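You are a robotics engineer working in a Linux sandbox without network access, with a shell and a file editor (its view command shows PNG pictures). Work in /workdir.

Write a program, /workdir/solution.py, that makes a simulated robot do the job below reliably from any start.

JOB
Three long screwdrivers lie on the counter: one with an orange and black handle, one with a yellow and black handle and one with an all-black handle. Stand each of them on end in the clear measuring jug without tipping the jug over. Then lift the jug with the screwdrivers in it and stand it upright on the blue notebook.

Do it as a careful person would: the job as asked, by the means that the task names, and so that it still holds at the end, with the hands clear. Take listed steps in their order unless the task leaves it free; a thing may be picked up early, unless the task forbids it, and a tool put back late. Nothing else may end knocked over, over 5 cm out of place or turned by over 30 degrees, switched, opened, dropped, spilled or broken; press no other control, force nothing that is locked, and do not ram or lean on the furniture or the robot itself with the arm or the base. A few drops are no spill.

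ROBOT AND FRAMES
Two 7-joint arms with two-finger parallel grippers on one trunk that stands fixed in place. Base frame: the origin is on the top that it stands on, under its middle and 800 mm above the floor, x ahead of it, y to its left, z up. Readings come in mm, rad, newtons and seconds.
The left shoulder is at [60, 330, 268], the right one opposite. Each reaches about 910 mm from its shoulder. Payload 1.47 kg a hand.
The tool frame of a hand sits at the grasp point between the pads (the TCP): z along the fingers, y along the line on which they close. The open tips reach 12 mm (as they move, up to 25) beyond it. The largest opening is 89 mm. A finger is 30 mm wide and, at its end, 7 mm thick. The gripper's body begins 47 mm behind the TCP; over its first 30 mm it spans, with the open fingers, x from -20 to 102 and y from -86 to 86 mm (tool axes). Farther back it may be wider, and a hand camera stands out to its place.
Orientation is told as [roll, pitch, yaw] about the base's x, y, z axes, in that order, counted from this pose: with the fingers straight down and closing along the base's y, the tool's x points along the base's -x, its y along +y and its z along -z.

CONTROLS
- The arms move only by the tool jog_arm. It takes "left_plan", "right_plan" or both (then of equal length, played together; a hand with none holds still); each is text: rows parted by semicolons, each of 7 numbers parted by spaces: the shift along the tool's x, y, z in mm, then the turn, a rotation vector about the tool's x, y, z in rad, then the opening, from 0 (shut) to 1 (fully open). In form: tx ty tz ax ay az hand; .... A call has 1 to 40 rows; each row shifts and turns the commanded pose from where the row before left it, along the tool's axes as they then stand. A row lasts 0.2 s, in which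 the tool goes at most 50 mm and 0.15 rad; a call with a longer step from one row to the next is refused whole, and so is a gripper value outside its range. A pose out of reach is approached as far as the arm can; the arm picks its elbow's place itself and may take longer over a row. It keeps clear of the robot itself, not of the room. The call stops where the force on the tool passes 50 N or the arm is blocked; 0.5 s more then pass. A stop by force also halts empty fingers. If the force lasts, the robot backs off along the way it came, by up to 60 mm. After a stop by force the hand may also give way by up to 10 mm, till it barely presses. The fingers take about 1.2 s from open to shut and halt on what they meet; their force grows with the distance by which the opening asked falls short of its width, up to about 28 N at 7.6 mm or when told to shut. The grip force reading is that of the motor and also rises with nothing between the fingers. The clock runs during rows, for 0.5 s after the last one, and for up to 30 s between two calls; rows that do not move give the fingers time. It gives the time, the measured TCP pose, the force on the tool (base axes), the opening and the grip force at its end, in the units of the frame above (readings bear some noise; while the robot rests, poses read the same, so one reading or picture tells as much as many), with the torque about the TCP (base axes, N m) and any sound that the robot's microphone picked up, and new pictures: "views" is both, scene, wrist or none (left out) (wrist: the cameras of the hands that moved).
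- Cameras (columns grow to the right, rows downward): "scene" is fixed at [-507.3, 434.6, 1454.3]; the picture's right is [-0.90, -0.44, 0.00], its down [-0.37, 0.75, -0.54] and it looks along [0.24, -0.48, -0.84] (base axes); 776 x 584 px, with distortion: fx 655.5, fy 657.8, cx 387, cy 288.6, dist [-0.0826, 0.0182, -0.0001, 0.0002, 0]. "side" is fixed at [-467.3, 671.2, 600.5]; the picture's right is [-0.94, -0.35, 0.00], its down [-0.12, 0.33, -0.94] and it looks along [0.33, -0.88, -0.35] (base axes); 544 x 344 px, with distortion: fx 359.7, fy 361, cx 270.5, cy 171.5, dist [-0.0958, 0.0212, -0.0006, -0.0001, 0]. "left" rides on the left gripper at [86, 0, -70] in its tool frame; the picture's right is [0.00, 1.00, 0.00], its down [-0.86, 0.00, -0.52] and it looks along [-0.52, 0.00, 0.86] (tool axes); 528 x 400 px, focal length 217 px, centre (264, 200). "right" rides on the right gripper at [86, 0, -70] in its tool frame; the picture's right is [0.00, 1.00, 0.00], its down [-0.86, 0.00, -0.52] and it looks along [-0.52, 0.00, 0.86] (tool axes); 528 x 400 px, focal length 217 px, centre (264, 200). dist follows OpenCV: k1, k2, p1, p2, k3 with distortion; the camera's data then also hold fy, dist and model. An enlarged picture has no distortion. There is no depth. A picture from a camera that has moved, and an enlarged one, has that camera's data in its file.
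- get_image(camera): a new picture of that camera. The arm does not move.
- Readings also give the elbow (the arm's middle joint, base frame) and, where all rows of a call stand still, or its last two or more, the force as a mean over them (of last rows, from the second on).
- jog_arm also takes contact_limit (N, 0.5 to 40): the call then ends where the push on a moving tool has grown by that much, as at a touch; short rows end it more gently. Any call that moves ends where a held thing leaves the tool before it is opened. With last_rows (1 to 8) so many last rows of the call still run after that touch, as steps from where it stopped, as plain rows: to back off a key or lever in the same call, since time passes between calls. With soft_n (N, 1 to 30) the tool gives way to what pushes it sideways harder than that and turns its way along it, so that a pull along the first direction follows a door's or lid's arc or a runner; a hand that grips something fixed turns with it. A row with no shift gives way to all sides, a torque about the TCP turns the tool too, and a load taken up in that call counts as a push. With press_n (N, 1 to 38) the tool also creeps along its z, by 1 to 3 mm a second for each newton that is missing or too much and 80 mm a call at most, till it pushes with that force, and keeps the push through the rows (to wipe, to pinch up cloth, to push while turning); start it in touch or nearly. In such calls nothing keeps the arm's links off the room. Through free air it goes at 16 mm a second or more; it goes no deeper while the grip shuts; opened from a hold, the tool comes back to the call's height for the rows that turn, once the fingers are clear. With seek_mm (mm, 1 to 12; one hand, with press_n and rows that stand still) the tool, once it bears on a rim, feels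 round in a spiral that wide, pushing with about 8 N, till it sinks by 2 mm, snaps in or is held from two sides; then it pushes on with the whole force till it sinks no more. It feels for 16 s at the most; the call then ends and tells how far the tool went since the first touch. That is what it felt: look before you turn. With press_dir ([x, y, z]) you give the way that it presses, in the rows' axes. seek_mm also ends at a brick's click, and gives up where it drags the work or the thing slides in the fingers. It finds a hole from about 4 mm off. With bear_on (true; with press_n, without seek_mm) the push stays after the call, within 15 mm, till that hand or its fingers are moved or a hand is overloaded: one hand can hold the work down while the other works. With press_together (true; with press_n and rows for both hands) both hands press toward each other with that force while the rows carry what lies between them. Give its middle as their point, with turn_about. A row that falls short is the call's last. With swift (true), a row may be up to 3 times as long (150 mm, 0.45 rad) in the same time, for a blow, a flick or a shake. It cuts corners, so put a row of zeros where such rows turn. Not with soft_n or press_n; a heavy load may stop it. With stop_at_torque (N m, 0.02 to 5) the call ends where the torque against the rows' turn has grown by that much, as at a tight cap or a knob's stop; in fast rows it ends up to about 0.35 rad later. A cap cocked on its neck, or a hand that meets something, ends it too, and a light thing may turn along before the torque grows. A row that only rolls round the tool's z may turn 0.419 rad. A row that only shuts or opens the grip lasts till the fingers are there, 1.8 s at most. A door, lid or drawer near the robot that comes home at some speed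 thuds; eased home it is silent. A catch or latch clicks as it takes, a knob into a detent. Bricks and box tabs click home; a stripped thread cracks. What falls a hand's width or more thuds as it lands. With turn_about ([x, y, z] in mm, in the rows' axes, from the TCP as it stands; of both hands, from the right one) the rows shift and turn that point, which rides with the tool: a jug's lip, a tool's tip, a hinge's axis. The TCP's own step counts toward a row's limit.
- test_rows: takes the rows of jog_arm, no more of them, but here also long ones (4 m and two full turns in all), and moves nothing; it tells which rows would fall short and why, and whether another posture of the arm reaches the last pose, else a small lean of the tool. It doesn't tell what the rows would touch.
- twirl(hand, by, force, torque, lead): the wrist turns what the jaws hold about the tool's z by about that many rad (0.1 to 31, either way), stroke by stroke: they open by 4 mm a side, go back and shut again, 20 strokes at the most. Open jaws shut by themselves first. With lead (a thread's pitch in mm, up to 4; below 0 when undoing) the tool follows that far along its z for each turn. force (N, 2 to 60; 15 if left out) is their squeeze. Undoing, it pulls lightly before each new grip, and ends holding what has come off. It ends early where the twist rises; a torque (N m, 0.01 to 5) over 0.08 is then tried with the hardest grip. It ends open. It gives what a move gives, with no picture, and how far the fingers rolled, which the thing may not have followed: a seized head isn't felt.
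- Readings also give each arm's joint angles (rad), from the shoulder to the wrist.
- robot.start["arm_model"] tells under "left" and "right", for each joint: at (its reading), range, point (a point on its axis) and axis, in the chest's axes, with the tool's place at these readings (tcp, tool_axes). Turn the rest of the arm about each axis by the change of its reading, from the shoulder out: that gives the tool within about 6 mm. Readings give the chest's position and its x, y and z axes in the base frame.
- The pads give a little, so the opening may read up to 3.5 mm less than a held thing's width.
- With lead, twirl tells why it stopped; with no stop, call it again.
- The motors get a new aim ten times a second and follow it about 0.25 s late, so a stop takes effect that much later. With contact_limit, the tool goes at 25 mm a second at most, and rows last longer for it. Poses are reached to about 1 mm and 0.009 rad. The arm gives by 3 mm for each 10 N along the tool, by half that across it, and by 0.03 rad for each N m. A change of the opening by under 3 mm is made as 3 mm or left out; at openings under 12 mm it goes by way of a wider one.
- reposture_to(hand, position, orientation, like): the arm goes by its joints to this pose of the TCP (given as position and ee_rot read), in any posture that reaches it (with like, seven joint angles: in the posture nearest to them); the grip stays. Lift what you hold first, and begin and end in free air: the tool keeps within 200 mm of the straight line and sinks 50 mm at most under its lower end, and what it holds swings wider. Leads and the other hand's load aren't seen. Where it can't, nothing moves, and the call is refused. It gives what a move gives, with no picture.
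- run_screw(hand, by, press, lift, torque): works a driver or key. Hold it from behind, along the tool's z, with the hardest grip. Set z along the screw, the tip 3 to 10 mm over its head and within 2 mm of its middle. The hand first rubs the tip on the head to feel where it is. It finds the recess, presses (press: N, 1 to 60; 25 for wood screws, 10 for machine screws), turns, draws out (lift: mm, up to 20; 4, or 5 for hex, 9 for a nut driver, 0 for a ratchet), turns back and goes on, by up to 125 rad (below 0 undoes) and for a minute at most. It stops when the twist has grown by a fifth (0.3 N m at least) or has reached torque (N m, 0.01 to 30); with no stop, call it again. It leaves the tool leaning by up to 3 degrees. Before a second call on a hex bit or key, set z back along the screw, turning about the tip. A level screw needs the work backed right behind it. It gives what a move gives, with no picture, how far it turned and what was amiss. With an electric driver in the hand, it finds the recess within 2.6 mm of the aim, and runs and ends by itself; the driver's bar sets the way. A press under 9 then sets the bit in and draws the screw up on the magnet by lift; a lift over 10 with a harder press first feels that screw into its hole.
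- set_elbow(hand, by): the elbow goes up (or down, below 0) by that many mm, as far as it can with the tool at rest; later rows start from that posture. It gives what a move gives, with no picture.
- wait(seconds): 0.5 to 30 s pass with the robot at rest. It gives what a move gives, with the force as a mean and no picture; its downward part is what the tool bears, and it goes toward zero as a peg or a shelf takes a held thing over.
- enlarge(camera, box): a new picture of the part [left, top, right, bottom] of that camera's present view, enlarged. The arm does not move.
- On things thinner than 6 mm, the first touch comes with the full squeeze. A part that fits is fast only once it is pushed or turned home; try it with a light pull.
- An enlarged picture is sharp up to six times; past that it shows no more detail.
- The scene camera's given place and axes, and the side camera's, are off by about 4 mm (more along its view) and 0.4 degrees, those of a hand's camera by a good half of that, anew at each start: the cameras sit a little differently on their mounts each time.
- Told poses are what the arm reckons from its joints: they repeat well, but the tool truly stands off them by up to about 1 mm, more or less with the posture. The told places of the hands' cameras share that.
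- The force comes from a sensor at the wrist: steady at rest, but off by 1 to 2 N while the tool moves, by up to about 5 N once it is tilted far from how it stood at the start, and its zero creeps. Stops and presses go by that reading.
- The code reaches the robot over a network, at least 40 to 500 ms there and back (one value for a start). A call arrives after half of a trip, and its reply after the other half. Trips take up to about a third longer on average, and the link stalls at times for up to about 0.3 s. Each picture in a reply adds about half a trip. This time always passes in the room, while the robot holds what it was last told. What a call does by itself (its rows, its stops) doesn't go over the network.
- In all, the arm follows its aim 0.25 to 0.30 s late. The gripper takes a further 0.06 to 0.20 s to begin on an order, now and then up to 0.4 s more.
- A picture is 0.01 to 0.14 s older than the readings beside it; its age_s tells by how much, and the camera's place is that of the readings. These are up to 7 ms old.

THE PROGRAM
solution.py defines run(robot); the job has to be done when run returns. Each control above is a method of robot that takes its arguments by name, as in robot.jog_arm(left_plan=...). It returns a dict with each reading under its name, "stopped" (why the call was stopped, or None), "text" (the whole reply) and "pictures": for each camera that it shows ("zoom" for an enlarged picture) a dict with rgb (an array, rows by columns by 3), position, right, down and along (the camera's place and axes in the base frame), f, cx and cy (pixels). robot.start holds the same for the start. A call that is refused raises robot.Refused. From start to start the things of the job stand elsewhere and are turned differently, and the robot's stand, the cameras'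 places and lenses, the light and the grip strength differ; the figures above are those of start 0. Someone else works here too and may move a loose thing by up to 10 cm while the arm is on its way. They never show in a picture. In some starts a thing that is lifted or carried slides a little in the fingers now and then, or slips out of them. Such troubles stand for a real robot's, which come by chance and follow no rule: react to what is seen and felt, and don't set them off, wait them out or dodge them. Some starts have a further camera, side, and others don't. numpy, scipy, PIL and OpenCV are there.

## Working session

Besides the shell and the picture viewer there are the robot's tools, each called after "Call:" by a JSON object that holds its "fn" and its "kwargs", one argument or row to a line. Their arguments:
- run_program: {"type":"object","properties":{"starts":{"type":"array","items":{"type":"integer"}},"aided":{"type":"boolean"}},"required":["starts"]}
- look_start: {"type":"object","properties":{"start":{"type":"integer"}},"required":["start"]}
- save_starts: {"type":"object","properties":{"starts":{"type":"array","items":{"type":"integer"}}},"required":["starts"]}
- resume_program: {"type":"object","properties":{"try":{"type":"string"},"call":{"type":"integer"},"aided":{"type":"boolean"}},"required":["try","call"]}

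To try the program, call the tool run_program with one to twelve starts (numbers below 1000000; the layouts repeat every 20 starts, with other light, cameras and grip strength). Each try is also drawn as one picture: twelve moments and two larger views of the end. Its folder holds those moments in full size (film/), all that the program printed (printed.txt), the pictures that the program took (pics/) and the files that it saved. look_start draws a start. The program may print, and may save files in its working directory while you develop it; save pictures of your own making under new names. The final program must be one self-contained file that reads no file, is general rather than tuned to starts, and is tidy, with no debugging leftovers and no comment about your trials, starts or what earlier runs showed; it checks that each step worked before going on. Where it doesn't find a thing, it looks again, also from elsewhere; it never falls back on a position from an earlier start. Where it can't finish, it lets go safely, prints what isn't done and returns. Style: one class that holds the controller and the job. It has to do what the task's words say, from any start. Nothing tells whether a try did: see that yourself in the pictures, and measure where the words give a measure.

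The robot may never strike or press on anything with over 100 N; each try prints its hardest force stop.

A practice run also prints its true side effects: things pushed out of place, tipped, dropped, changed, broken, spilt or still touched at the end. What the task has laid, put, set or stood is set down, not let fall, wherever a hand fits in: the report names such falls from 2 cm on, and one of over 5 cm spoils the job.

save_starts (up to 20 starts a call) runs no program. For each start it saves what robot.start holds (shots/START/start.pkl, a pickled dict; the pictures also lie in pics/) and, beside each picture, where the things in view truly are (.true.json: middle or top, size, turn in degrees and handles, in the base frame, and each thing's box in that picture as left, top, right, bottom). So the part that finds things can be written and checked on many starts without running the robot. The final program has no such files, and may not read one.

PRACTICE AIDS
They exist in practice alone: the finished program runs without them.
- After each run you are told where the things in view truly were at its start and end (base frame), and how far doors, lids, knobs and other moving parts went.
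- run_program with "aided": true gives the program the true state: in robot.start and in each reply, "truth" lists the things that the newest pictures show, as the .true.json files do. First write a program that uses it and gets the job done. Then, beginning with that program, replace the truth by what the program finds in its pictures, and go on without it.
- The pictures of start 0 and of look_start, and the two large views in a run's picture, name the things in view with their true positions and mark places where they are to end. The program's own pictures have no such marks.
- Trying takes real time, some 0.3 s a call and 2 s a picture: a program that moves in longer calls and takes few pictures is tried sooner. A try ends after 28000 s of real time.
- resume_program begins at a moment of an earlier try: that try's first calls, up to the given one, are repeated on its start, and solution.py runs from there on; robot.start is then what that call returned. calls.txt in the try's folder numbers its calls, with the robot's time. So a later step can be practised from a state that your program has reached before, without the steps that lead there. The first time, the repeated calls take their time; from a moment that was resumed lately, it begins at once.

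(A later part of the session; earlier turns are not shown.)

```bash
cd /workdir; cat src/3_vision.py; cat dev/fakeall.sh; cat dev/build.sh
```

```text
    # ------------------------------------------------------------------ pictures

    @staticmethod
    def project(view, points):
        local = (points - view["position"]) @ np.array([view["right"], view["down"], view["along"]]).T
        plane = local[..., :2] / np.maximum(local[..., 2:], 1e-3)
        square = np.minimum((plane ** 2).sum(-1, keepdims=True), 2.0)
        k1, k2 = view.get("dist", (0, 0))[:2]
        focal = [view["f"], view.get("fy", view["f"])]
        return plane * (1 + k1 * square + k2 * square ** 2) * focal + [view["cx"], view["cy"]]

    def sample(self, view, layer, points):
        """A layer's values where the points appear; zero outside the picture."""
        pixels = np.clip(self.project(view, points) - 0.5, -9, 9999).astype(np.float32)
        values = cv2.remap(view[layer], pixels.reshape(-1, pixels.shape[-2], 2), None, cv2.INTER_LINEAR)
        return values.reshape(pixels.shape[:-1] + view[layer].shape[2:])

    @staticmethod
    def uncovered(picture, spheres):
        """Which pixels the spheres do not cover."""
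        rows, columns = picture["rgb"].shape[:2]
        plane = (np.dstack(np.meshgrid(np.arange(2, columns, 4), np.arange(2, rows, 4)))
                 - [picture["cx"], picture["cy"]]) / picture["f"]
        plane /= 1 + picture.get("dist", (0,))[0] * (plane ** 2).sum(-1, keepdims=True)
        rays = unit(picture["along"] + plane @ np.array([picture["right"], picture["down"]]))
        offsets = spheres[:, :3] - picture["position"]
        distances = np.linalg.norm(offsets, axis=1)
        sines = (spheres[:, 3] + 3.5 + 0.005 * distances) / distances
        covered = (rays @ unit(offsets[sines < 1]).T > np.sqrt(1 - sines[sines < 1] ** 2)).any(-1)
        return cv2.resize(1 - covered.astype(np.float32), (columns, rows))

    def study(self, picture):
        """The picture with one layer for each colour that matters, and one in which steel and edges shine."""
        logs = np.log(cv2.GaussianBlur(picture["rgb"].astype(np.float32), (0, 0), 0.6) + 4)
        warmth, gold, light = logs[..., 0] - logs[..., 1], logs[..., 1] - logs[..., 2], logs.mean(-1)
        seen = self.uncovered(picture, np.vstack([capsule_spheres(MAST_CAPSULES), *map(self.present_spheres, HANDS)]))
        counter = (warmth > 0.3) & (gold < 0.3) & (seen > 0.5)
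        cast, level = (np.median(gold[counter]), np.median(light[counter])) if counter.sum() > 500 else (0.1, 4.2)
        warmth, gold, light = warmth - 0.6 * (cast - 0.05), gold - cast, light - level
        vivid, hue = ramp(light, -0.8, -0.35) * ramp(gold, 0.1, 0.22), warmth - 0.4 * gold
        red, blue = (warmth > 0.21) & (gold < 0.17), ramp(gold, -0.18, -0.3) * ramp(warmth, 0.0, -0.12)
        layers = {
            "seen": 1.0,
            "bare": ndimage.grey_opening(np.maximum(red, blue), 9),
            "orange": vivid * ramp(hue, 0.02, 0.12),
            "yellow": vivid * ramp(hue, 0.08, -0.02) * ramp(warmth, -0.15, -0.05),
            "black": ramp(np.abs(warmth) + 0.3 * np.maximum(light, 0), 0.27, 0.13) * ramp(np.abs(gold), 0.35, 0.2),
            "blue": blue,
        }
        dull = ramp(logs.mean(-1) - np.median(logs), 0.5, 0.15) * ramp(np.abs(np.diff(logs)).max(-1), 0.42, 0.25)
        return {**picture, **{name: (layer * seen).astype(np.float32) for name, layer in layers.items()}, "dull": dull,
                "logs": logs, "shine": (light - 0.7 * np.hypot(warmth, gold)).astype(np.float32)}

    def apart_from(self, view, drivers):
        """A view in which the handles of these screwdrivers count as hidden."""
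        handles = [self.driver_spheres(*item)[:HANDLE_SPHERES] for item in drivers.items()]
        seen = self.uncovered(view, np.vstack([NO_SPHERES] + handles))
        return {**view, **{layer: view[layer] * seen for layer in ("seen", *DRIVERS)}}

    def snap(self, camera):
        return self.study(self.call("get_image", camera=camera)["pictures"][camera])

    def close_up(self, camera, view, point, radius):
        """An enlargement of what a camera's present view shows within a radius of a point."""
        size = np.array(view["rgb"].shape[1::-1])
        half = np.minimum(size / size[1] * radius * view["f"] / np.linalg.norm(point - view["position"]), size / 2)
        middle = np.clip(self.project(view, point), half, size - half)
        box = np.r_[middle - half, middle + half].astype(int).tolist()
        return self.study(self.call("enlarge", camera=camera, box=box)["pictures"]["zoom"])

    # ------------------------------------------------------------------ finding things

    def driver_match(self, view, name, butts, axes):
        """How well a picture shows the screwdriver in each of these poses, from 0 to 1."""
        size = DRIVERS[name]
        frames = make_pose(butts, axes, view["position"] - butts)[:, :3, :3].swapaxes(1, 2)
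        camera = (frames @ (view["position"] - butts)[..., None]).swapaxes(1, 2)

        def read(layer, points):
            """The points' columns: towards the camera, across the axis, and along it."""
            return self.sample(view, layer, butts[:, None] + points @ frames)

        def skin(layer, stations, turns=(-0.85, 0, 0.85)):
            """The share of a colour on the handle, as far as it faces the camera there."""
            stations, turns = lattice(stations, turns).T
            slopes = np.interp(stations + 0.5, *HANDLE_PROFILE) - np.interp(stations - 0.5, *HANDLE_PROFILE)
            points = heading(turns) * np.interp(stations, *HANDLE_PROFILE)[:, None] + stations[:, None] * UP
            facing = ramp((unit(heading(turns) - slopes[:, None] * UP) * unit(camera - points)).sum(-1), 0.15, 0.55)
            return ((read(layer, points) * facing).sum(1) + 0.5) / (facing.sum(1) + 0.7)

        def free_of(layer, points):
            return 0.25 + 0.75 * read("seen", points) - read(layer, points)

        def beside(stations, side):
            return np.array([(0, side * (np.interp(station, *HANDLE_PROFILE) + 5), station) for station in stations])

        def beyond(station, radius, turns):
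            onward = np.cross(unit(camera - station * UP), [0, 1, 0])
            return station * UP + radius * (np.cos(turns)[:, None] * onward + np.sin(turns)[:, None] * [0, 1, 0])

        ends = np.hstack([beyond(15, -21.5, np.array([-0.8, 0, 0.8])), beyond(95, 18.5, np.array([-0.7, 0.7]))])
        parts = [skin(name, (3.5, 10), np.arange(7) * 2 * np.pi / 7), skin("black", (25, 36, 47)),
                 skin("black", (57, 67, 77)), skin(name, (89, 96, 103)), free_of(name, ends).mean(1)]
        for side in (-1, 1):
            grip, rest = beside((28, 44, 60, 75), side), beside((12, 95), side)
            parts.append(np.c_[free_of("black", grip), free_of(name, rest)].mean(1))
        handle = np.prod(0.08 + 0.92 * np.array(parts), 0) ** 0.5
        line, aside = np.linspace(120 * UP, (size["length"] - 25) * UP, 8), np.array([0, size["shaft"] + 4, 0])
        ridge = read("shine", line) - np.maximum(read("shine", line + aside), read("shine", line - aside))
        return handle * (0.6 + 0.4 * (read("seen", line) * ramp(ridge, 0.0, 0.4)).mean(1))

    def seeds(self, view, layer, height):
        """Places at a height above the counter where a picture shows a colour."""
        return self.cells[(self.sample(view, layer, self.cells + height * UP) > 0.5) & self.counter, :2]

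    @staticmethod
    def best_fit(match, guesses, steps, count=5):
        """Refine the most promising of many guesses, and return the best match and its parameters."""
        if not len(guesses):
            return 0.0, np.zeros(len(steps))
        scores = np.concatenate([match(guesses[first:first + 5000]) for first in range(0, len(guesses), 5000)])
        fits = []
        for _ in range(count):
            guess = guesses[scores.argmax()]
            fits.append(refine(match, guess, steps))
            scores[(np.abs(guesses - guess) < 4 * np.array(steps)).all(1)] = -np.inf
        return best_of(fits)

    def find_lying(self, view, name):
        """The best match for a screwdriver that lies on the counter or on the notebook, and its pose."""
        def poses(rows):
            axes, heights = heading(rows[..., 2]), LYING_HEIGHT + NOTEBOOK_TOP * self.on_notebook(rows, -10)
            return rows * [1, 1, 0] + heights[..., None] * UP - 50 * axes, axes

        def match(rows):
            away = np.linalg.norm(rows[:, :2] - self.place_of(name)[:2], axis=1) if name in self.lying else 0.0
            return self.driver_match(view, name, *poses(rows)) - 0.12 * ramp(away, 120, 300)

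        grips = self.seeds(view, "black", LYING_HEIGHT)
        guesses = np.array([(*grip, turn) for grip in grips for turn in np.arange(24) * np.pi / 12])
        score, row = self.best_fit(match, guesses, (4, 4, 0.07))
        return score, poses(row)

    def find_standing(self, view, name):
        """The best match for a screwdriver that stands on its tip in the jug and leans on its rim, and its pose."""
        length, middle = DRIVERS[name]["length"], self.jug_pose(self.jug)[:3, 3] + JUG_FLOOR * UP

        def poses(rows):
            """The rows' columns: the tip's place, the side of the rim, and how far inside it the axis passes."""
            tips = middle + np.insert(rows[..., :2], 2, 0, -1)
            radii = rim_radius(angle_between(rows[..., 2:3], self.jug[2] + np.pi)) - rows[..., 3:]
            axes = unit(tips - middle - heading(rows[..., 2]) * radii - (JUG_HEIGHT - JUG_FLOOR) * UP)
            return tips - length * axes, axes

        def match(rows):
            butts, axes = poses(rows)
            unsupported = np.minimum(ramp(np.abs(rows[:, 3] - 16), 6, 30), 0.1 + ramp(axes[:, 2], -0.999, -0.99))
            odd = ramp(np.linalg.norm(rows[:, :2], axis=1), 46, 66) + 0.3 * unsupported
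            return self.driver_match(view, name, butts, axes) * (1 + self.edge_gain(view, name, butts, axes)) - odd

        tips = [tip for tip in lattice(*[np.r_[-42:43:14]] * 2) if np.hypot(*tip) < 46]
        rests = lattice(np.arange(72) * np.pi / 36, (11, 18, 30))
        guesses = np.array([(*tip, *rest) for tip in tips for rest in rests])
        score, row = self.best_fit(match, guesses, (5, 5, 0.05, 2.5))
        return score, poses(row)

    def edge_gain(self, view, name, butts, axes):
        """How much more of a distant screwdriver's outline lies on edges than off them, in each of these poses."""
        frames = make_pose(butts, axes, view["position"] - butts)[:, :3, :3].swapaxes(1, 2)
        away, _, along = (frames @ (view["position"] - butts)[..., None]).swapaxes(0, 1)

        def on_edges(stations, sides):
            radii = np.interp(stations, *HANDLE_PROFILE, right=DRIVERS[name]["shaft"])
            slopes = np.interp(stations + 0.5, *HANDLE_PROFILE) - np.interp(stations - 0.5, *HANDLE_PROFILE)
            outward = heading(sides * np.arccos(np.clip((radii + slopes * (along - stations)) / away, -1, 1)))
            points = butts[:, None] + (outward * radii[:, None] + stations[:, None] * UP) @ frames
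            normals = np.where(np.abs(sides)[:, None] < 1, UP, unit(outward - slopes[:, None] * UP)) @ frames
            contrast = [np.abs(self.sample(view, "logs", points + reach * normals)
                               - self.sample(view, "logs", points - reach * normals)).max(-1) for reach in (0.8, 2.0)]
            lengths = np.minimum(np.linalg.norm(np.gradient(self.project(view, points), axis=1), axis=-1), 15)
            return ((ramp(np.array(contrast), 0.1, 0.6).mean(0) - 0.35) * lengths).sum(1)

        handle = np.r_[0, 0.5, 1.5, 3, 5, 8, 12, 16:101:6, 102, 104, 105, 106, 106.5]
        curves = [lattice(stations, [side]) for stations in (handle, np.arange(110, 146, 5)) for side in (-1, 1)]
        curves += [lattice([seam], np.linspace(-0.7, 0.7, 8)) for seam in HANDLE_SEAMS if name != "black"]
        return sum(on_edges(*curve.T) for curve in curves) / 400

    def outline_match(self, view, name, butts, axes, girth):
        """How well a near screwdriver's ends, flanks and seams all lie on edges in each of these poses, from 0 to 1."""
        frames = make_pose(butts, axes, view["position"] - butts)[:, :3, :3].swapaxes(1, 2)
        camera = (frames @ (view["position"] - butts)[..., None]).swapaxes(1, 2)
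        away, along = camera[..., 0], camera[..., 2]

        def radius(stations):
            return np.interp(stations, *HANDLE_PROFILE, right=DRIVERS[name]["shaft"] / girth) * girth

        def read(layer, points):
            """The points' columns: towards the camera, across the axis, and along it."""
            return self.sample(view, layer, butts[:, None] + points @ frames)

        def astride(points, normals):
            pixel = normals * np.linalg.norm(points - camera, axis=-1, keepdims=True) / view["f"]
            return np.array([read("logs", points + reach * pixel) for reach in (-4, -1, 1, 4)])

        def on_edge(points, normals, weights=1.0):
            colours, weights = astride(points, normals), weights * read("seen", points)
            wide, fine = np.exp(colours[:2]) - np.exp(colours[:1:-1])
            sharpness = ramp((wide * fine).sum(-1) / ((wide ** 2).sum(-1) + 1e-6), 0.0, 0.9)
            edges = ramp(np.abs(colours[0] - colours[3]).max(-1), 0.1, 0.5) * (0.3 + 0.7 * sharpness)
            return ((edges * weights).sum(1) + 0.1) / (weights.sum(1) + 0.5)

        def flanks(stations):
            cosines = (radius(stations) + (radius(stations + 1) - radius(stations - 1)) / 2 * (along - stations)) / away
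            sides = [heading(side * np.arccos(np.clip(cosines, -1, 1))) for side in (-1, 1)]
            return np.min([on_edge(outward * radius(stations)[:, None] + stations[:, None] * UP, outward,
                                   ramp(np.abs(cosines), 1.0, 0.7)) for outward in sides], 0)

        def end(stations, offsets, way):
            """The points that stick out most, as the camera sees them, on lengthwise cuts through an end."""
            stations, fronts = lattice(stations, (-1, 1)).T
            squares = radius(stations) ** 2 - offsets[:, None] ** 2
            cuts = np.stack(np.broadcast_arrays(fronts * np.sqrt(np.abs(squares)), offsets[:, None], stations), -1)
            sights = np.arctan2(stations - along[..., None], away[..., None] - cuts[..., 0])
            sights = np.where(squares > 0, way * sights, -np.pi)
            normals = np.sin(sights.max(-1))[..., None] * [1, 0, 0] + way * np.cos(sights.max(-1))[..., None] * UP
            return on_edge(cuts[np.arange(len(offsets)), sights.argmax(-1)], normals)

        def seam(station, way):
            points = heading(np.linspace(-0.7, 0.7, 5)) * radius(station) + station * UP
            gold = astride(points, (way * np.hypot(away, along - station) / away)[..., None] * UP) @ [0, 1, -1]
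            return ramp(gold[:1:-1] - gold[:2], 0.05, 0.35).mean((0, 2))

        grip = np.r_[8:100:10] if name == "black" else np.r_[24:77:6]
        parts = [end((0, 1, 2, 4, 6, 9, 12, 20), np.r_[-8:9:4], -1), flanks(np.r_[25:81:8]), flanks(np.r_[86:102:5]),
                 end((98, 101, 104, 105, 106, 106.5), np.r_[-9, -6.5, 6.5, 9], 1), flanks(np.r_[112:150:7]),
                 read("dull", np.c_[radius(grip), 0 * grip, grip]).mean(1)]
        parts += [seam(station, way) for station, way in zip(HANDLE_SEAMS, (-1, 1)) if name != "black"]
        return np.exp(np.log(0.3 + np.array(parts)).mean(0)) - 0.3

    def find_held(self, view):
        """The best match for the held screwdriver between the pads, and its pose in the tool's frame."""
        hand, name, (butt, axis) = self.held
        tool, across = self.pose(hand), np.cross([0, 1, 0], axis)
        view = {**view, "seen": self.uncovered(view, placed(tool, self.hand_spheres(self.gap(hand)) - [0, 0, 0, 3]))}
        grip = butt - (butt @ axis) * axis
        girth = 0.97 * np.clip(self.gap(hand) / handle_width(-butt @ axis), 0.89, 1.0)

        def poses(rows):
            axes = np.cos(rows[..., 2:3]) * axis + np.sin(rows[..., 2:3]) * across
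            return grip + rows[..., 1:2] * across + (butt @ axis + rows[..., :1]) * axes, axes

        def match(rows):
            butts, axes = poses(rows)
            butts = (butts + rows[:, 3:4] * [0, 1, 0]) @ tool[:3, :3].T + tool[:3, 3]
            axes = unit(axes + rows[:, 4:] * [0, 1, 0]) @ tool[:3, :3].T
            change = np.minimum(np.linalg.norm(rows[:, :3] / [25, 16, 0.35], axis=1), 1)
            return self.outline_match(view, name, butts, axes, girth) - 0.08 * change

        guesses = lattice(np.r_[-33:34:3], np.r_[-12:13:4], np.r_[-0.7:0.61:0.1], (-2.5, 0, 2.5), [0])
        score, row = self.best_fit(match, guesses, (2, 2, 0.04, 1, 0.015), 8)
        return score, poses(row)

    def find_notebook(self, view):
        """The best match for the notebook, and its middle and turn."""
        ticks = np.linspace(-1, 1, 7)
        border = np.array([point for point in lattice(ticks, ticks) if np.abs(point).max() == 1])
        inside, outside = border * (NOTEBOOK_HALF - 5), border * (NOTEBOOK_HALF + 7)

        def match(rows):
            axes = np.stack([heading(rows[:, 2]), heading(rows[:, 2] + np.pi / 2)], 1)
            middles = rows[:, None] * [1, 1, 0] + NOTEBOOK_TOP * UP
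            inner, core, outer = (self.sample(view, "blue", middles + ring @ axes).mean(1)
                                  / (0.4 + 0.6 * self.sample(view, "seen", middles + ring @ axes).mean(1))
                                  for ring in (inside, inside / 2, outside))
            away = 0.0 if self.notebook is None else np.linalg.norm(rows[:, :2] - self.notebook[:2], axis=1)
            return 0.6 * inner + 0.4 * core - outer - 0.08 * ramp(away, 10, 25)

        middles = self.seeds(view, "blue", NOTEBOOK_TOP)[::2]
        guesses = np.array([(*middle, turn) for middle in middles for turn in np.arange(12) * np.pi / 12])
        return self.best_fit(match, guesses, (6, 6, 0.1), 3)

    def thin_lines(self, view, points):
        """Thin bright lines on a level grid of points: their strength, turned by twice the angle of their normal."""
        shine = cv2.GaussianBlur(self.sample(view, "shine", points), (0, 0), 0.9)
        xx, yy, xy = (cv2.Sobel(shine, -1, *order) / 4 for order in ((0, 2), (2, 0), (1, 1)))
        turn = (yy - xx) - 2j * xy
        strength = np.minimum(np.abs(turn), -(xx + yy))
        return turn / (np.abs(turn) + 1e-9) * ramp(strength, 0.004, 0.03) * self.sample(view, "seen", points)

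    def find_jug(self, view, near, radius, foot, step):
        """The best match for the jug's rim and foot around a place, and the jug's pose."""
        ticks = np.arange(-radius - 110, radius + 110, step)
        grid = np.insert(np.dstack(np.meshgrid(ticks + near[0], ticks + near[1], indexing="ij")), 2, foot, -1)
        span = np.arange(-int(65 / step), int(65 / step) + 1) * step
        offsets = span[:, None] + 1j * span
        votes = 0.0
        for height, size, weight in ((JUG_FLOOR, FOOT_RADIUS - 1.5, 0.25), (JUG_HEIGHT, RIM_RADIUS, 0.75)):
            lines = self.thin_lines(view, grid + height * UP)
            ring = np.exp(-0.5 * ((np.abs(offsets) - size) / (0.5 * step)) ** 2)
            found = signal.fftconvolve(lines, ring * np.exp(-2j * np.angle(offsets)), "same").real
            visible = signal.fftconvolve(self.sample(view, "seen", grid + height * UP), ring, "same")
            votes += weight * found / np.maximum(visible, 0.6 * ring.sum())
        cells = np.clip(np.round((grid[..., :2] + MAP_HALF) / CELL).astype(int), 0, len(self.counter) - 1)
        votes *= self.counter[cells[..., 0], cells[..., 1]]
        if self.jug is not None:
            votes -= np.interp(np.linalg.norm(grid[..., :2] - self.jug[:2], axis=-1), (20, 40, 125, 160),
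                               (0, 0.05, 0.05, 0.25))
        peak = np.unravel_index(votes.argmax(), votes.shape)
        return votes.max(), np.array([*grid[peak][:2], self.jug_turn(lines, peak, step), foot])

    def jug_turn(self, lines, peak, step):
        """The direction of the jug's handle, from the spout in the thin lines around a peak, unless that is hidden."""
        def along(curves):
            """The line strength along curves that are given as complex offsets from the peak."""
            where = [peak[0] + curves.real / step, peak[1] + curves.imag / step]
            slopes = np.angle(np.gradient(curves, axis=-1))
            return (-ndimage.map_coordinates(lines, where, order=1) * np.exp(-2j * slopes)).real.mean(-1)

        directions, angles = np.radians(np.arange(0, 360, 3)), np.linspace(-0.45, 0.45, 19)
        turns, outline = np.exp(1j * directions)[:, None], -rim_radius(angles) * np.exp(1j * angles)
        spout = np.max([along(turns * outline * scale) for scale in (0.98, 1, 1.02)], 0)
        spout -= along(-turns * RIM_RADIUS * np.exp(0.5j * angles))
        if self.standing:
            spout += 0.55 * ramp(angle_between(directions, self.jug[2]), 0.4, 0.0)
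        return directions[spout.argmax()]

    # ------------------------------------------------------------------ the map

    def carve(self, view):
        """Lower the height map to wherever this picture sees past to the counter or the notebook."""
        for height in np.arange(0, MAP_TOP, CELL):
            bare = self.sample(view, "bare", self.cells + height * UP) > 0.5
            self.heights[bare] = np.minimum(self.heights[bare], height)
        patches, _ = ndimage.label(ndimage.grey_closing(ndimage.grey_opening(self.heights, 3), 6) == 0)
        bare = self.cells[patches == 1 + np.bincount(patches[patches > 0] - 1, minlength=1).argmax(), :2]
        if len(bare):
            self.extent = np.percentile(bare, [0.2, 99.8], axis=0)
            self.counter = ((self.cells[..., :2] >= self.extent[0]) & (self.cells[..., :2] <= self.extent[1])).all(-1)

    def update_map(self):
        """Set walls and edges, and turn the height map, less all that has its own shape, into a distance field."""
        low, high = self.extent
        facing = np.sign(low[0] + high[0])
        end = np.sign((self.focus if self.notebook is None else self.notebook)[1] - (low[1] + high[1]) / 2)
        ahead, aside = np.array([facing, 0, 0]), np.array([0, end, 0])
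        back, front, side = (max(self.extent @ normal[:2]) for normal in (ahead, -ahead, aside))
        self.walls = [(ahead, back - CELL / 2), (aside, side + END_WALL_GAP)]
        self.edges = [(-ahead, max(front, 0)), (aside, side)]
        known = [np.array([(0, 0, 0, 100)] + [(*arm["shoulder"], 100) for arm in self.arms.values()])]
        known += [self.driver_spheres(*item) + [0, 0, 0, 14] for item in self.lying.items()]
        if self.jug is not None:
            known += [self.jug_spheres() + [0, 0, 0, 8], np.array([(*self.jug[:2], 0, RIM_RADIUS)])]
        heights = self.heights * self.counter
        heights[sphere_gaps(np.insert(self.cells, 3, 0, -1), np.vstack(known) * [1, 1, 0, 1]) < 0] = 0
        heights = ndimage.grey_opening(heights, 3)
        heights[heights <= FLAT_CLUTTER] = 0
        free = np.arange(0, MAP_TOP + 110, CELL) >= heights[..., None]
        self.clutter_distance = (ndimage.distance_transform_edt(free) - 0.7) * CELL
cd /workdir; export OMP_NUM_THREADS=1; (python dev/fake.py 0 1 2 3 4 5 6 7 8 9 > /tmp/f1.txt 2>&1 & python dev/fake.py 10 11 12 13 14 15 16 17 18 19 > /tmp/f2.txt 2>&1; wait); cat /tmp/f1.txt /tmp/f2.txt | sed -E 's/ +opts +/ /; s/ cost / /; s/ moves ([0-9]+) \(.*/ m\1/; s/bring_over_jug/S/; s/pick_up/P/; s/park/K/; s/move_jug/J/' | tr -s ' ' | tr '\n' '|' | sed 's/start/\nstart/g'
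cd /workdir; cat src/1_head.py src/2_motion.py src/3_vision.py src/4_job.py src/5_tail.py > solution.py
if [ "$1" = dev ]; then cat dev/devtail.py >> solution.py; fi
python -c "import ast;ast.parse(open('/workdir/solution.py').read())" && wc -l solution.py
```

```bash
cd /workdir; cat dev/fake.py | head -120
```

```text
"""kinematic fake robot: truth in place of vision"""
import sys; sys.path.insert(0,'/workdir/dev')
from vt import *
from scipy.spatial.transform import Rotation as Rot
m=module(('1_head','2_motion','3_vision','4_job'))
class Fake:
    class Refused(Exception): pass
    def __init__(s,st): s.start=st; s.n=0; s.len=0; s.ex=np.zeros(3); s.worst=9; s.zmax=0; s.nh=0
    def out(s,h,q,**k):
        P=s.j.tool_pose(h,q)
        return {h+'_joint angles':q,h+'_position':P[:3,3],h+'_ee_rot':Rot.from_matrix(P[:3,:3]@m.TOOL_AT_REST).as_euler('xyz'),'stopped':None,**k}
    def reposture_to(s,hand,position,like,orientation):
        if s.j.held:
            W=s.j.tool_pose(hand,np.linspace(s.j.joints(hand),like,40))[:,:3,3]; sg=np.sign(s.j.notebook[0]); oy={6:-400,16:-400,18:-400,10:-200,7:-100,19:-100,9:-50,5:-50,1:-50}.get(s.j.i,0)
            d=np.minimum(800+oy-W[:,1]*sg,W[:,0]*sg+115)[1:]; ds=np.linalg.norm(np.diff(W,axis=0),axis=1); z=W[1:,2]
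            s.ex+=[ds.sum(),ds[z>200].sum(),(ds*m.ramp(d/z,.7,.1)).sum()]; s.worst=min(s.worst,(d/z).min()); s.zmax=max(s.zmax,z.max()); s.nh+=1
        s.n+=1; s.len+=np.linalg.norm(np.array(like)-s.j.joints(hand)); return s.out(hand,np.array(like))
    def wait(s,seconds): return {h+'_wrist_force':[0,0,-4*(s.j.opening[h]==0)] for h in m.HANDS}
    def jog_arm(s,left_plan=None,right_plan=None,contact_limit=None):
        h='left' if left_plan else 'right'; rows=np.array([r.split() for r in (left_plan or right_plan).split(';')],float); P=s.j.pose(h); q=s.j.joints(h)
        for r in rows:
            E=np.eye(4); E[:3,3]=r[:3]; E[:3,:3]=Rot.from_rotvec(r[3:6]).as_matrix(); P=P@E
            Q,ok=s.j.solve(h,P[None],q[None],20); q=Q[0]
            if not ok[0]: print('   !! short')
        return s.out(h,q,**{h+'_finger_gap':rows[-1,6]*89 or (31 if len(s.j.standing)<3 else 2)})
class J(m.ScrewdriverJob):
    def snap(s,c): return s.v0
    def inspect(s,hand,thing):
        s.look_at(hand,s.place_of(thing),400 if thing=='jug' else 330)
        # pretend the look carved the surroundings, save the lamp side
        return s.v0
    def inspect_jug(s,hand):
        s.inspect(hand,'jug')
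        for n,(b,a) in s.standing.items():
            L=m.DRIVERS[n]['length']; tip=b+L*a; tip[2]=s.jug[3]+3; c=np.r_[s.jug[:2],s.jug[3]+145]; o=m.unit((b-c)*[1,1,0]); a=m.unit(tip-c-44*o); s.standing[n]=(tip-L*a,a)
    def check_jug_in_place(s,h=None): pass
    def fine_aim(s,h,n): return np.zeros(3)
    def measure_held(s): return 0.0
    def notebook_has_moved(s,h): return False
    def lower(s,h,depth,touch):
        s.glide(h,[m.shifted(s.pose(h),-(depth-(18 if depth==53 else 4))*m.UP)]); return True
    def survey(s,views):
        for v in views: s.carve(v)
        s.v0=dict(views[-1]); s.v0['shine']=s.v0['shine']*0; T=s.T
        s.lying={n:tdriver(T,n) for n in m.DRIVERS}; s.jug=tjug(T); s.notebook=np.r_[T['notebook']['centre'][:2],np.radians(T['notebook']['yaw'])]
        sg=np.sign(s.notebook[0]); oy={6:-400,16:-400,18:-400,10:-200,7:-100,19:-100,9:-50,5:-50,1:-50}.get(s.i,0)
        x,y=s.cells[...,0]*sg,s.cells[...,1]*sg-oy
        s.heights[(y>165)&(x<540)|(y>340)|(y>70)&(x<420)]=0
        s.update_map()
    def insertions(s,*a):
        r=super().insertions(*a); s.ins=r[0]; return r
    def ranked(s,hand,legs,costs,*a,**k):
        s.last=legs,costs; return super().ranked(hand,legs,costs,*a,**k)
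    def explain_j(s,hand,c):
        leg=s.last[0][c[1]]; q=c[2][None]; o=[]
        for P in leg:
            q,_=s.solve(hand,P[None],q,20); o.append('%.0f/%.2f/%.0f'%(np.linalg.norm(P[:3,3]-s.arms[hand]['shoulder']),np.linalg.svd(s.jacobian(hand,q)[1],compute_uv=False)[0,-1],s.arm_clearance(hand,q,s.hand_spheres(28))[0][0]))
        w,pc=s.pinches(hand); i=np.abs(w[:,1]-leg[1]).sum((1,2)).argmin()
        print('      slant J base %.1f pinch %.1f (best %.1f) nb dist %.0f z %s'%(s.last[1][c[1]],pc[i],pc.min(),np.linalg.norm(s.notebook[:2]-s.arms[hand]['shoulder'][:2]),leg[-2][:3,2].round(1)),*o[::2],q.round(1))
    def explain(s,hand,c):
        _,name,held=s.held; leg=s.ins[c[1]]; P=leg[-1]; b,a=m.carried(P,held); f=s.place_of('jug'); home=m.bearing(s.arms[hand]['shoulder']-f); rel=lambda x: round(np.degrees((x-home+np.pi)%(2*np.pi)-np.pi))
        handle,shaft=np.split(s.driver_spheres(name,held),[7]); sp=np.vstack([s.hand_spheres(34),handle])
        print('      %s slant %.0f%+d side %d from %d others %s jugh %d | crowd %.1f fing %.0f clr %.0f out %.0f brush %.0f arm %.1f dist %.0f'%(name[0],np.degrees(np.arccos(held[1][2])),np.sign(held[1][0]),rel(m.bearing(b-f)),rel(m.bearing(-P[:3,2])),[rel(m.bearing(x-f)) for x,_ in s.standing.values()],rel(s.jug[2]),s.crowding(hand,np.arange(24)*np.pi/12)[round(m.bearing(b-f)*12/np.pi)%24],s.tool_clearance(hand,P,s.hand_spheres(60)),s.tool_clearance(hand,leg,sp).min(),s.tool_clearance(hand,s.way_out(P),s.hand_spheres(60)).min(),s.room_gaps(hand,m.placed(leg,shaft),low=True).min(),s.follow(hand,leg[None],c[2][None],sp)[0],np.linalg.norm((f-s.arms[hand]['shoulder'])[:2])))
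    def travel_to_best(s,hand,options):
        t=time.time(); n=s.robot.n; k=super().travel_to_best(hand,options); c=[o for o in options if o[1]==k][0]
        P=s.pose(hand); print('   %-12s %s opts %2d cost %.1f moves %d (%.1fs) at %s z %s x %s q %s'%(sys._getframe(1).f_code.co_name,hand[0],len(options),c[0],s.robot.n-n,time.time()-t,P[:3,3].round(),P[:3,2].round(1),P[:3,0].round(1),c[2].round(1))) if V or sys._getframe(1).f_code.co_name not in('look_at',) else 0
        if X and sys._getframe(1).f_code.co_name=='bring_over_jug': s.explain(hand,c)
        if X and sys._getframe(1).f_code.co_name=='move_jug': s.explain_j(hand,c)
        return k
X='-x' in sys.argv
V='-v' in sys.argv
for i in [int(a) for a in sys.argv[1:] if a[0]!='-']:
    r=Fake(S(i)); j=J(r); r.j=j; j.T=truth(i); j.i=i; t=time.time(); print('start',i); j.run(); print('   time %.0f moves %d len %.0f'%(time.time()-t,r.n,r.len),flush=True); print('   EXP',i,*r.ex.round(),'%.2f %.0f'%(r.worst,r.zmax),r.nh,j.extent.ravel())
```

```bash
cd /workdir; cat dev/devtail.py; cat dev/lg.sh; ls runs | tail -30
```

```text
import pickle, sys, time, traceback
np.set_printoptions(precision=1, suppress=True, linewidth=200)
TN = {'orange': 'cross screwdriver', 'yellow': 'flat screwdriver', 'black': 'nut driver'}


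class Dev(ScrewdriverJob):
    def __init__(s, robot):
        s.logf = open('log.txt', 'w'); s.n = 0; s.T = {}; s.metas = []; s.fresh = set()
        super().__init__(robot); s.note(robot.start)

    def log(s, *a):
        print(*a, file=s.logf, flush=True)

    def note(s, rep):
        if rep.get('truth'):
            s.fresh = {t['name'] for t in rep['truth']}
            s.T.update({t['name']: t for t in rep['truth']})

    def tdriver(s, n):
        t = s.T[TN[n]]; c = np.array(t['centre'], float); d = unit(c - np.array(t['handles'][0]))
        return c - d * DRIVERS[n]['length'] / 2, d

    def tjug(s):
        t = s.T['measuring jug']; y = np.radians(t['yaw'])
        return np.array([t['centre'][0] - 15 * np.cos(y), t['centre'][1] - 15 * np.sin(y), y, t['foot_top_z'][0]])

    def derr(s, n, d):
        if TN[n] not in s.T: return ''
        B, A = s.tdriver(n); L = DRIVERS[n]['length']
        return '[%s grip %s tip %s %s]' % (n, (B + 50 * A - d[0] - 50 * d[1]).round(), (B + L * A - d[0] - L * d[1]).round(), '' if TN[n] in s.fresh else 'old')

    def jerr(s, j):
        if 'measuring jug' not in s.T: return ''
        J = s.tjug(); return '[jug %s yaw %.0f z %.0f/%.0f tilt %s]' % ((J[:2] - j[:2]).round(), np.degrees(angle_between(J[2], j[2])), j[3], J[3], s.T['measuring jug']['tilt'])

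    def call(s, control, **k):
        s.n += 1
        chain = [f.name for f in traceback.extract_stack()[:-1] if f.name not in ('call', 'play', 'run', 'attempt', 'logged', 'travel', 'stride', 'travel_to_best', 'snap', '<module>')]
        try:
            rep = super().call(control, **k)
        except s.robot.Refused as e:
            s.log(s.n, control, 'REFUSED', str(e)[:100], s.joints(k['hand']).round(2).tolist() if 'like' in k else '', np.round(k.get('like', 0), 2).tolist()); raise
        s.note(rep)
        h = k.get('hand') or ('left' if 'left_plan' in k else 'right' if 'right_plan' in k else None)
        if h:
            x = ' dq %.2f' % np.abs(s.joints(h) - k['like']).max() if 'like' in k else ' rows %d lim %s' % (k[h + '_plan'].count(';') + 1, k.get('contact_limit'))
            s.log(s.n, control[:3], h[0], '/'.join(chain[-2:]), s.pose(h)[:3, 3].round(), 'gap', s.gap(h), 'F', rep[h + '_wrist_force'], 'T', rep[h + '_torque'], x, ('STOP ' + rep['stopped'][:110].replace('the force on the tool changed by as much as was asked; the commanded pose', 'TOUCH')) if rep['stopped'] else '', *[(a, rep[a]) for a in rep if 'sound' in a or 'leant' in a or 'heard' in a or 'microphone' in a])
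            if 'like' in k and np.abs(s.joints(h) - k['like']).max() > .2: s.log('   DEVIATES', np.round(k['like'], 2).tolist(), s.joints(h).round(2).tolist())
        elif control == 'wait':
            s.log(s.n, 'wait', rep['left_wrist_force'], rep['left_torque'], rep['right_wrist_force'], rep['right_torque'])
        for c, p in (rep.get('pictures') or {}).items():
            pickle.dump(dict(pic={**p, 'rgb': cv2.imencode('.png', p['rgb'])[1]}, why=chain[-2:], cam=k.get('camera'), T=s.T, fresh=s.fresh,
                             readings={a: b for a, b in s.readings.items() if a not in ('pictures', 'truth', 'text')},
                             lying=s.lying, standing=s.standing, jug=s.jug, notebook=s.notebook, held=s.held, extent=s.extent), open('v%03d.pkl' % s.n, 'wb'))
        return rep

    def survey(s, views):
        seen = super().survey(views)
        s.log('   survey', s.n, sorted(seen), *[s.derr(*i) for i in s.lying.items()], s.jerr(s.jug) if s.jug is not None else 'nojug',
              'nb', None if s.notebook is None or 'notebook' not in s.T else (s.T['notebook']['centre'][:2] - s.notebook[:2]).round(), [round(w[1]) for w in s.walls])
        return seen

    def find_standing(s, view, name):
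        r = super().find_standing(view, name); tip = r[1][0] + DRIVERS[name]['length'] * r[1][1]
        s.log('   standing', s.n, '%.2f' % r[0], s.derr(name, r[1]), 'side %.0f lean %.0f tip %s' % (np.degrees(bearing(r[1][0] - s.place_of('jug'))), np.degrees(np.arccos(-r[1][1][2])), (tip[:2] - s.jug[:2]).round())); return r

    def inspect_jug(s, hand):
        super().inspect_jug(hand); s.log('   in jug', list(s.standing))

    def find_lying(s, view, name):
        r = super().find_lying(view, name); who = sys._getframe(1).f_code.co_name
        if who != 'survey': s.log('   lying', s.n, who, '%.2f' % r[0], s.derr(name, r[1]), 'change', (r[1][0] - s.lying[name][0]).round() if name in s.lying else '')
        return r

    def find_held(s, view):
        r = super().find_held(view); _, n, (b, a) = s.held; c = r[1][0] - b + DRIVERS[n]['length'] * (r[1][1] - a)
        s.log('   held', s.n, '%.2f' % r[0], 'flip %+d' % np.sign(a[0]), 'slant %.0f' % np.degrees(np.arccos(a[2])), 'tip change %.0f along %.0f' % (np.linalg.norm(c), c @ a)); return r

    def find_notebook(s, view):
        r = super().find_notebook(view)
        if sys._getframe(1).f_code.co_name != 'survey': s.log('   notebook', s.n, '%.2f' % r[0], (r[1][:2] - s.notebook[:2]).round())
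        return r

    def spot_jug(s, view, near, radius, step):
        r = super().spot_jug(view, near, radius, step)
        if radius < 200: s.log('   jug', s.n, sys._getframe(1).f_code.co_name, '%.2f' % r[0], (r[1][:2] - s.jug[:2]).round(), s.jerr(r[1]))
        return r

    def travel_to_best(s, hand, options):
        s.log('   plan', sys._getframe(1).f_code.co_name, len(options), [round(float(o[0]), 1) for o in options[:3]])
        return super().travel_to_best(hand, options)

    def attempt(s, step, *a):
        s.log('TASK', step.__name__, a[0] if a and isinstance(a[0], str) else '', s.n)
        def logged(*a):
            try: step(*a)
            except Exception as e:
                s.log('SETBACK', repr(e)); raise
        return super().attempt(logged, *a)


def run(robot):
    t = time.time(); job = Dev(robot); job.run(); print('calls', job.n, 'clock', job.readings['clock'], 'real %.0f' % (time.time() - t))
# usage: lg.sh RUNDIR from to   (compact log)
sed -E 's/ T \[[^]]*\]//; s/gap //; s/stopped in row ([0-9]+) \([a-z]+ hand\): TOUCH.*/T\1/; s/ +/ /g; s/\. / /g; s/\.\]/]/g; s/\[ /[/g' /workdir/runs/$1/log.txt | grep -v "^ survey" | awk -v a=$2 -v b=$3 '{ if ($1 ~ /^[0-9]+$/) n=$1; if (n>=a && n<=b) print }' | cut -c1-${4:-150}
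019_start49
019_start50
019_start51
020_start52
020_start53
020_start54
020_start55
020_start56
020_start57
020_start58
020_start59
020_start60
020_start61
020_start62
020_start63
021_start55
022_start55
023_start55
024_start64
024_start65
024_start66
024_start67
024_start68
024_start69
024_start70
024_start71
024_start72
024_start73
024_start74
024_start75
```

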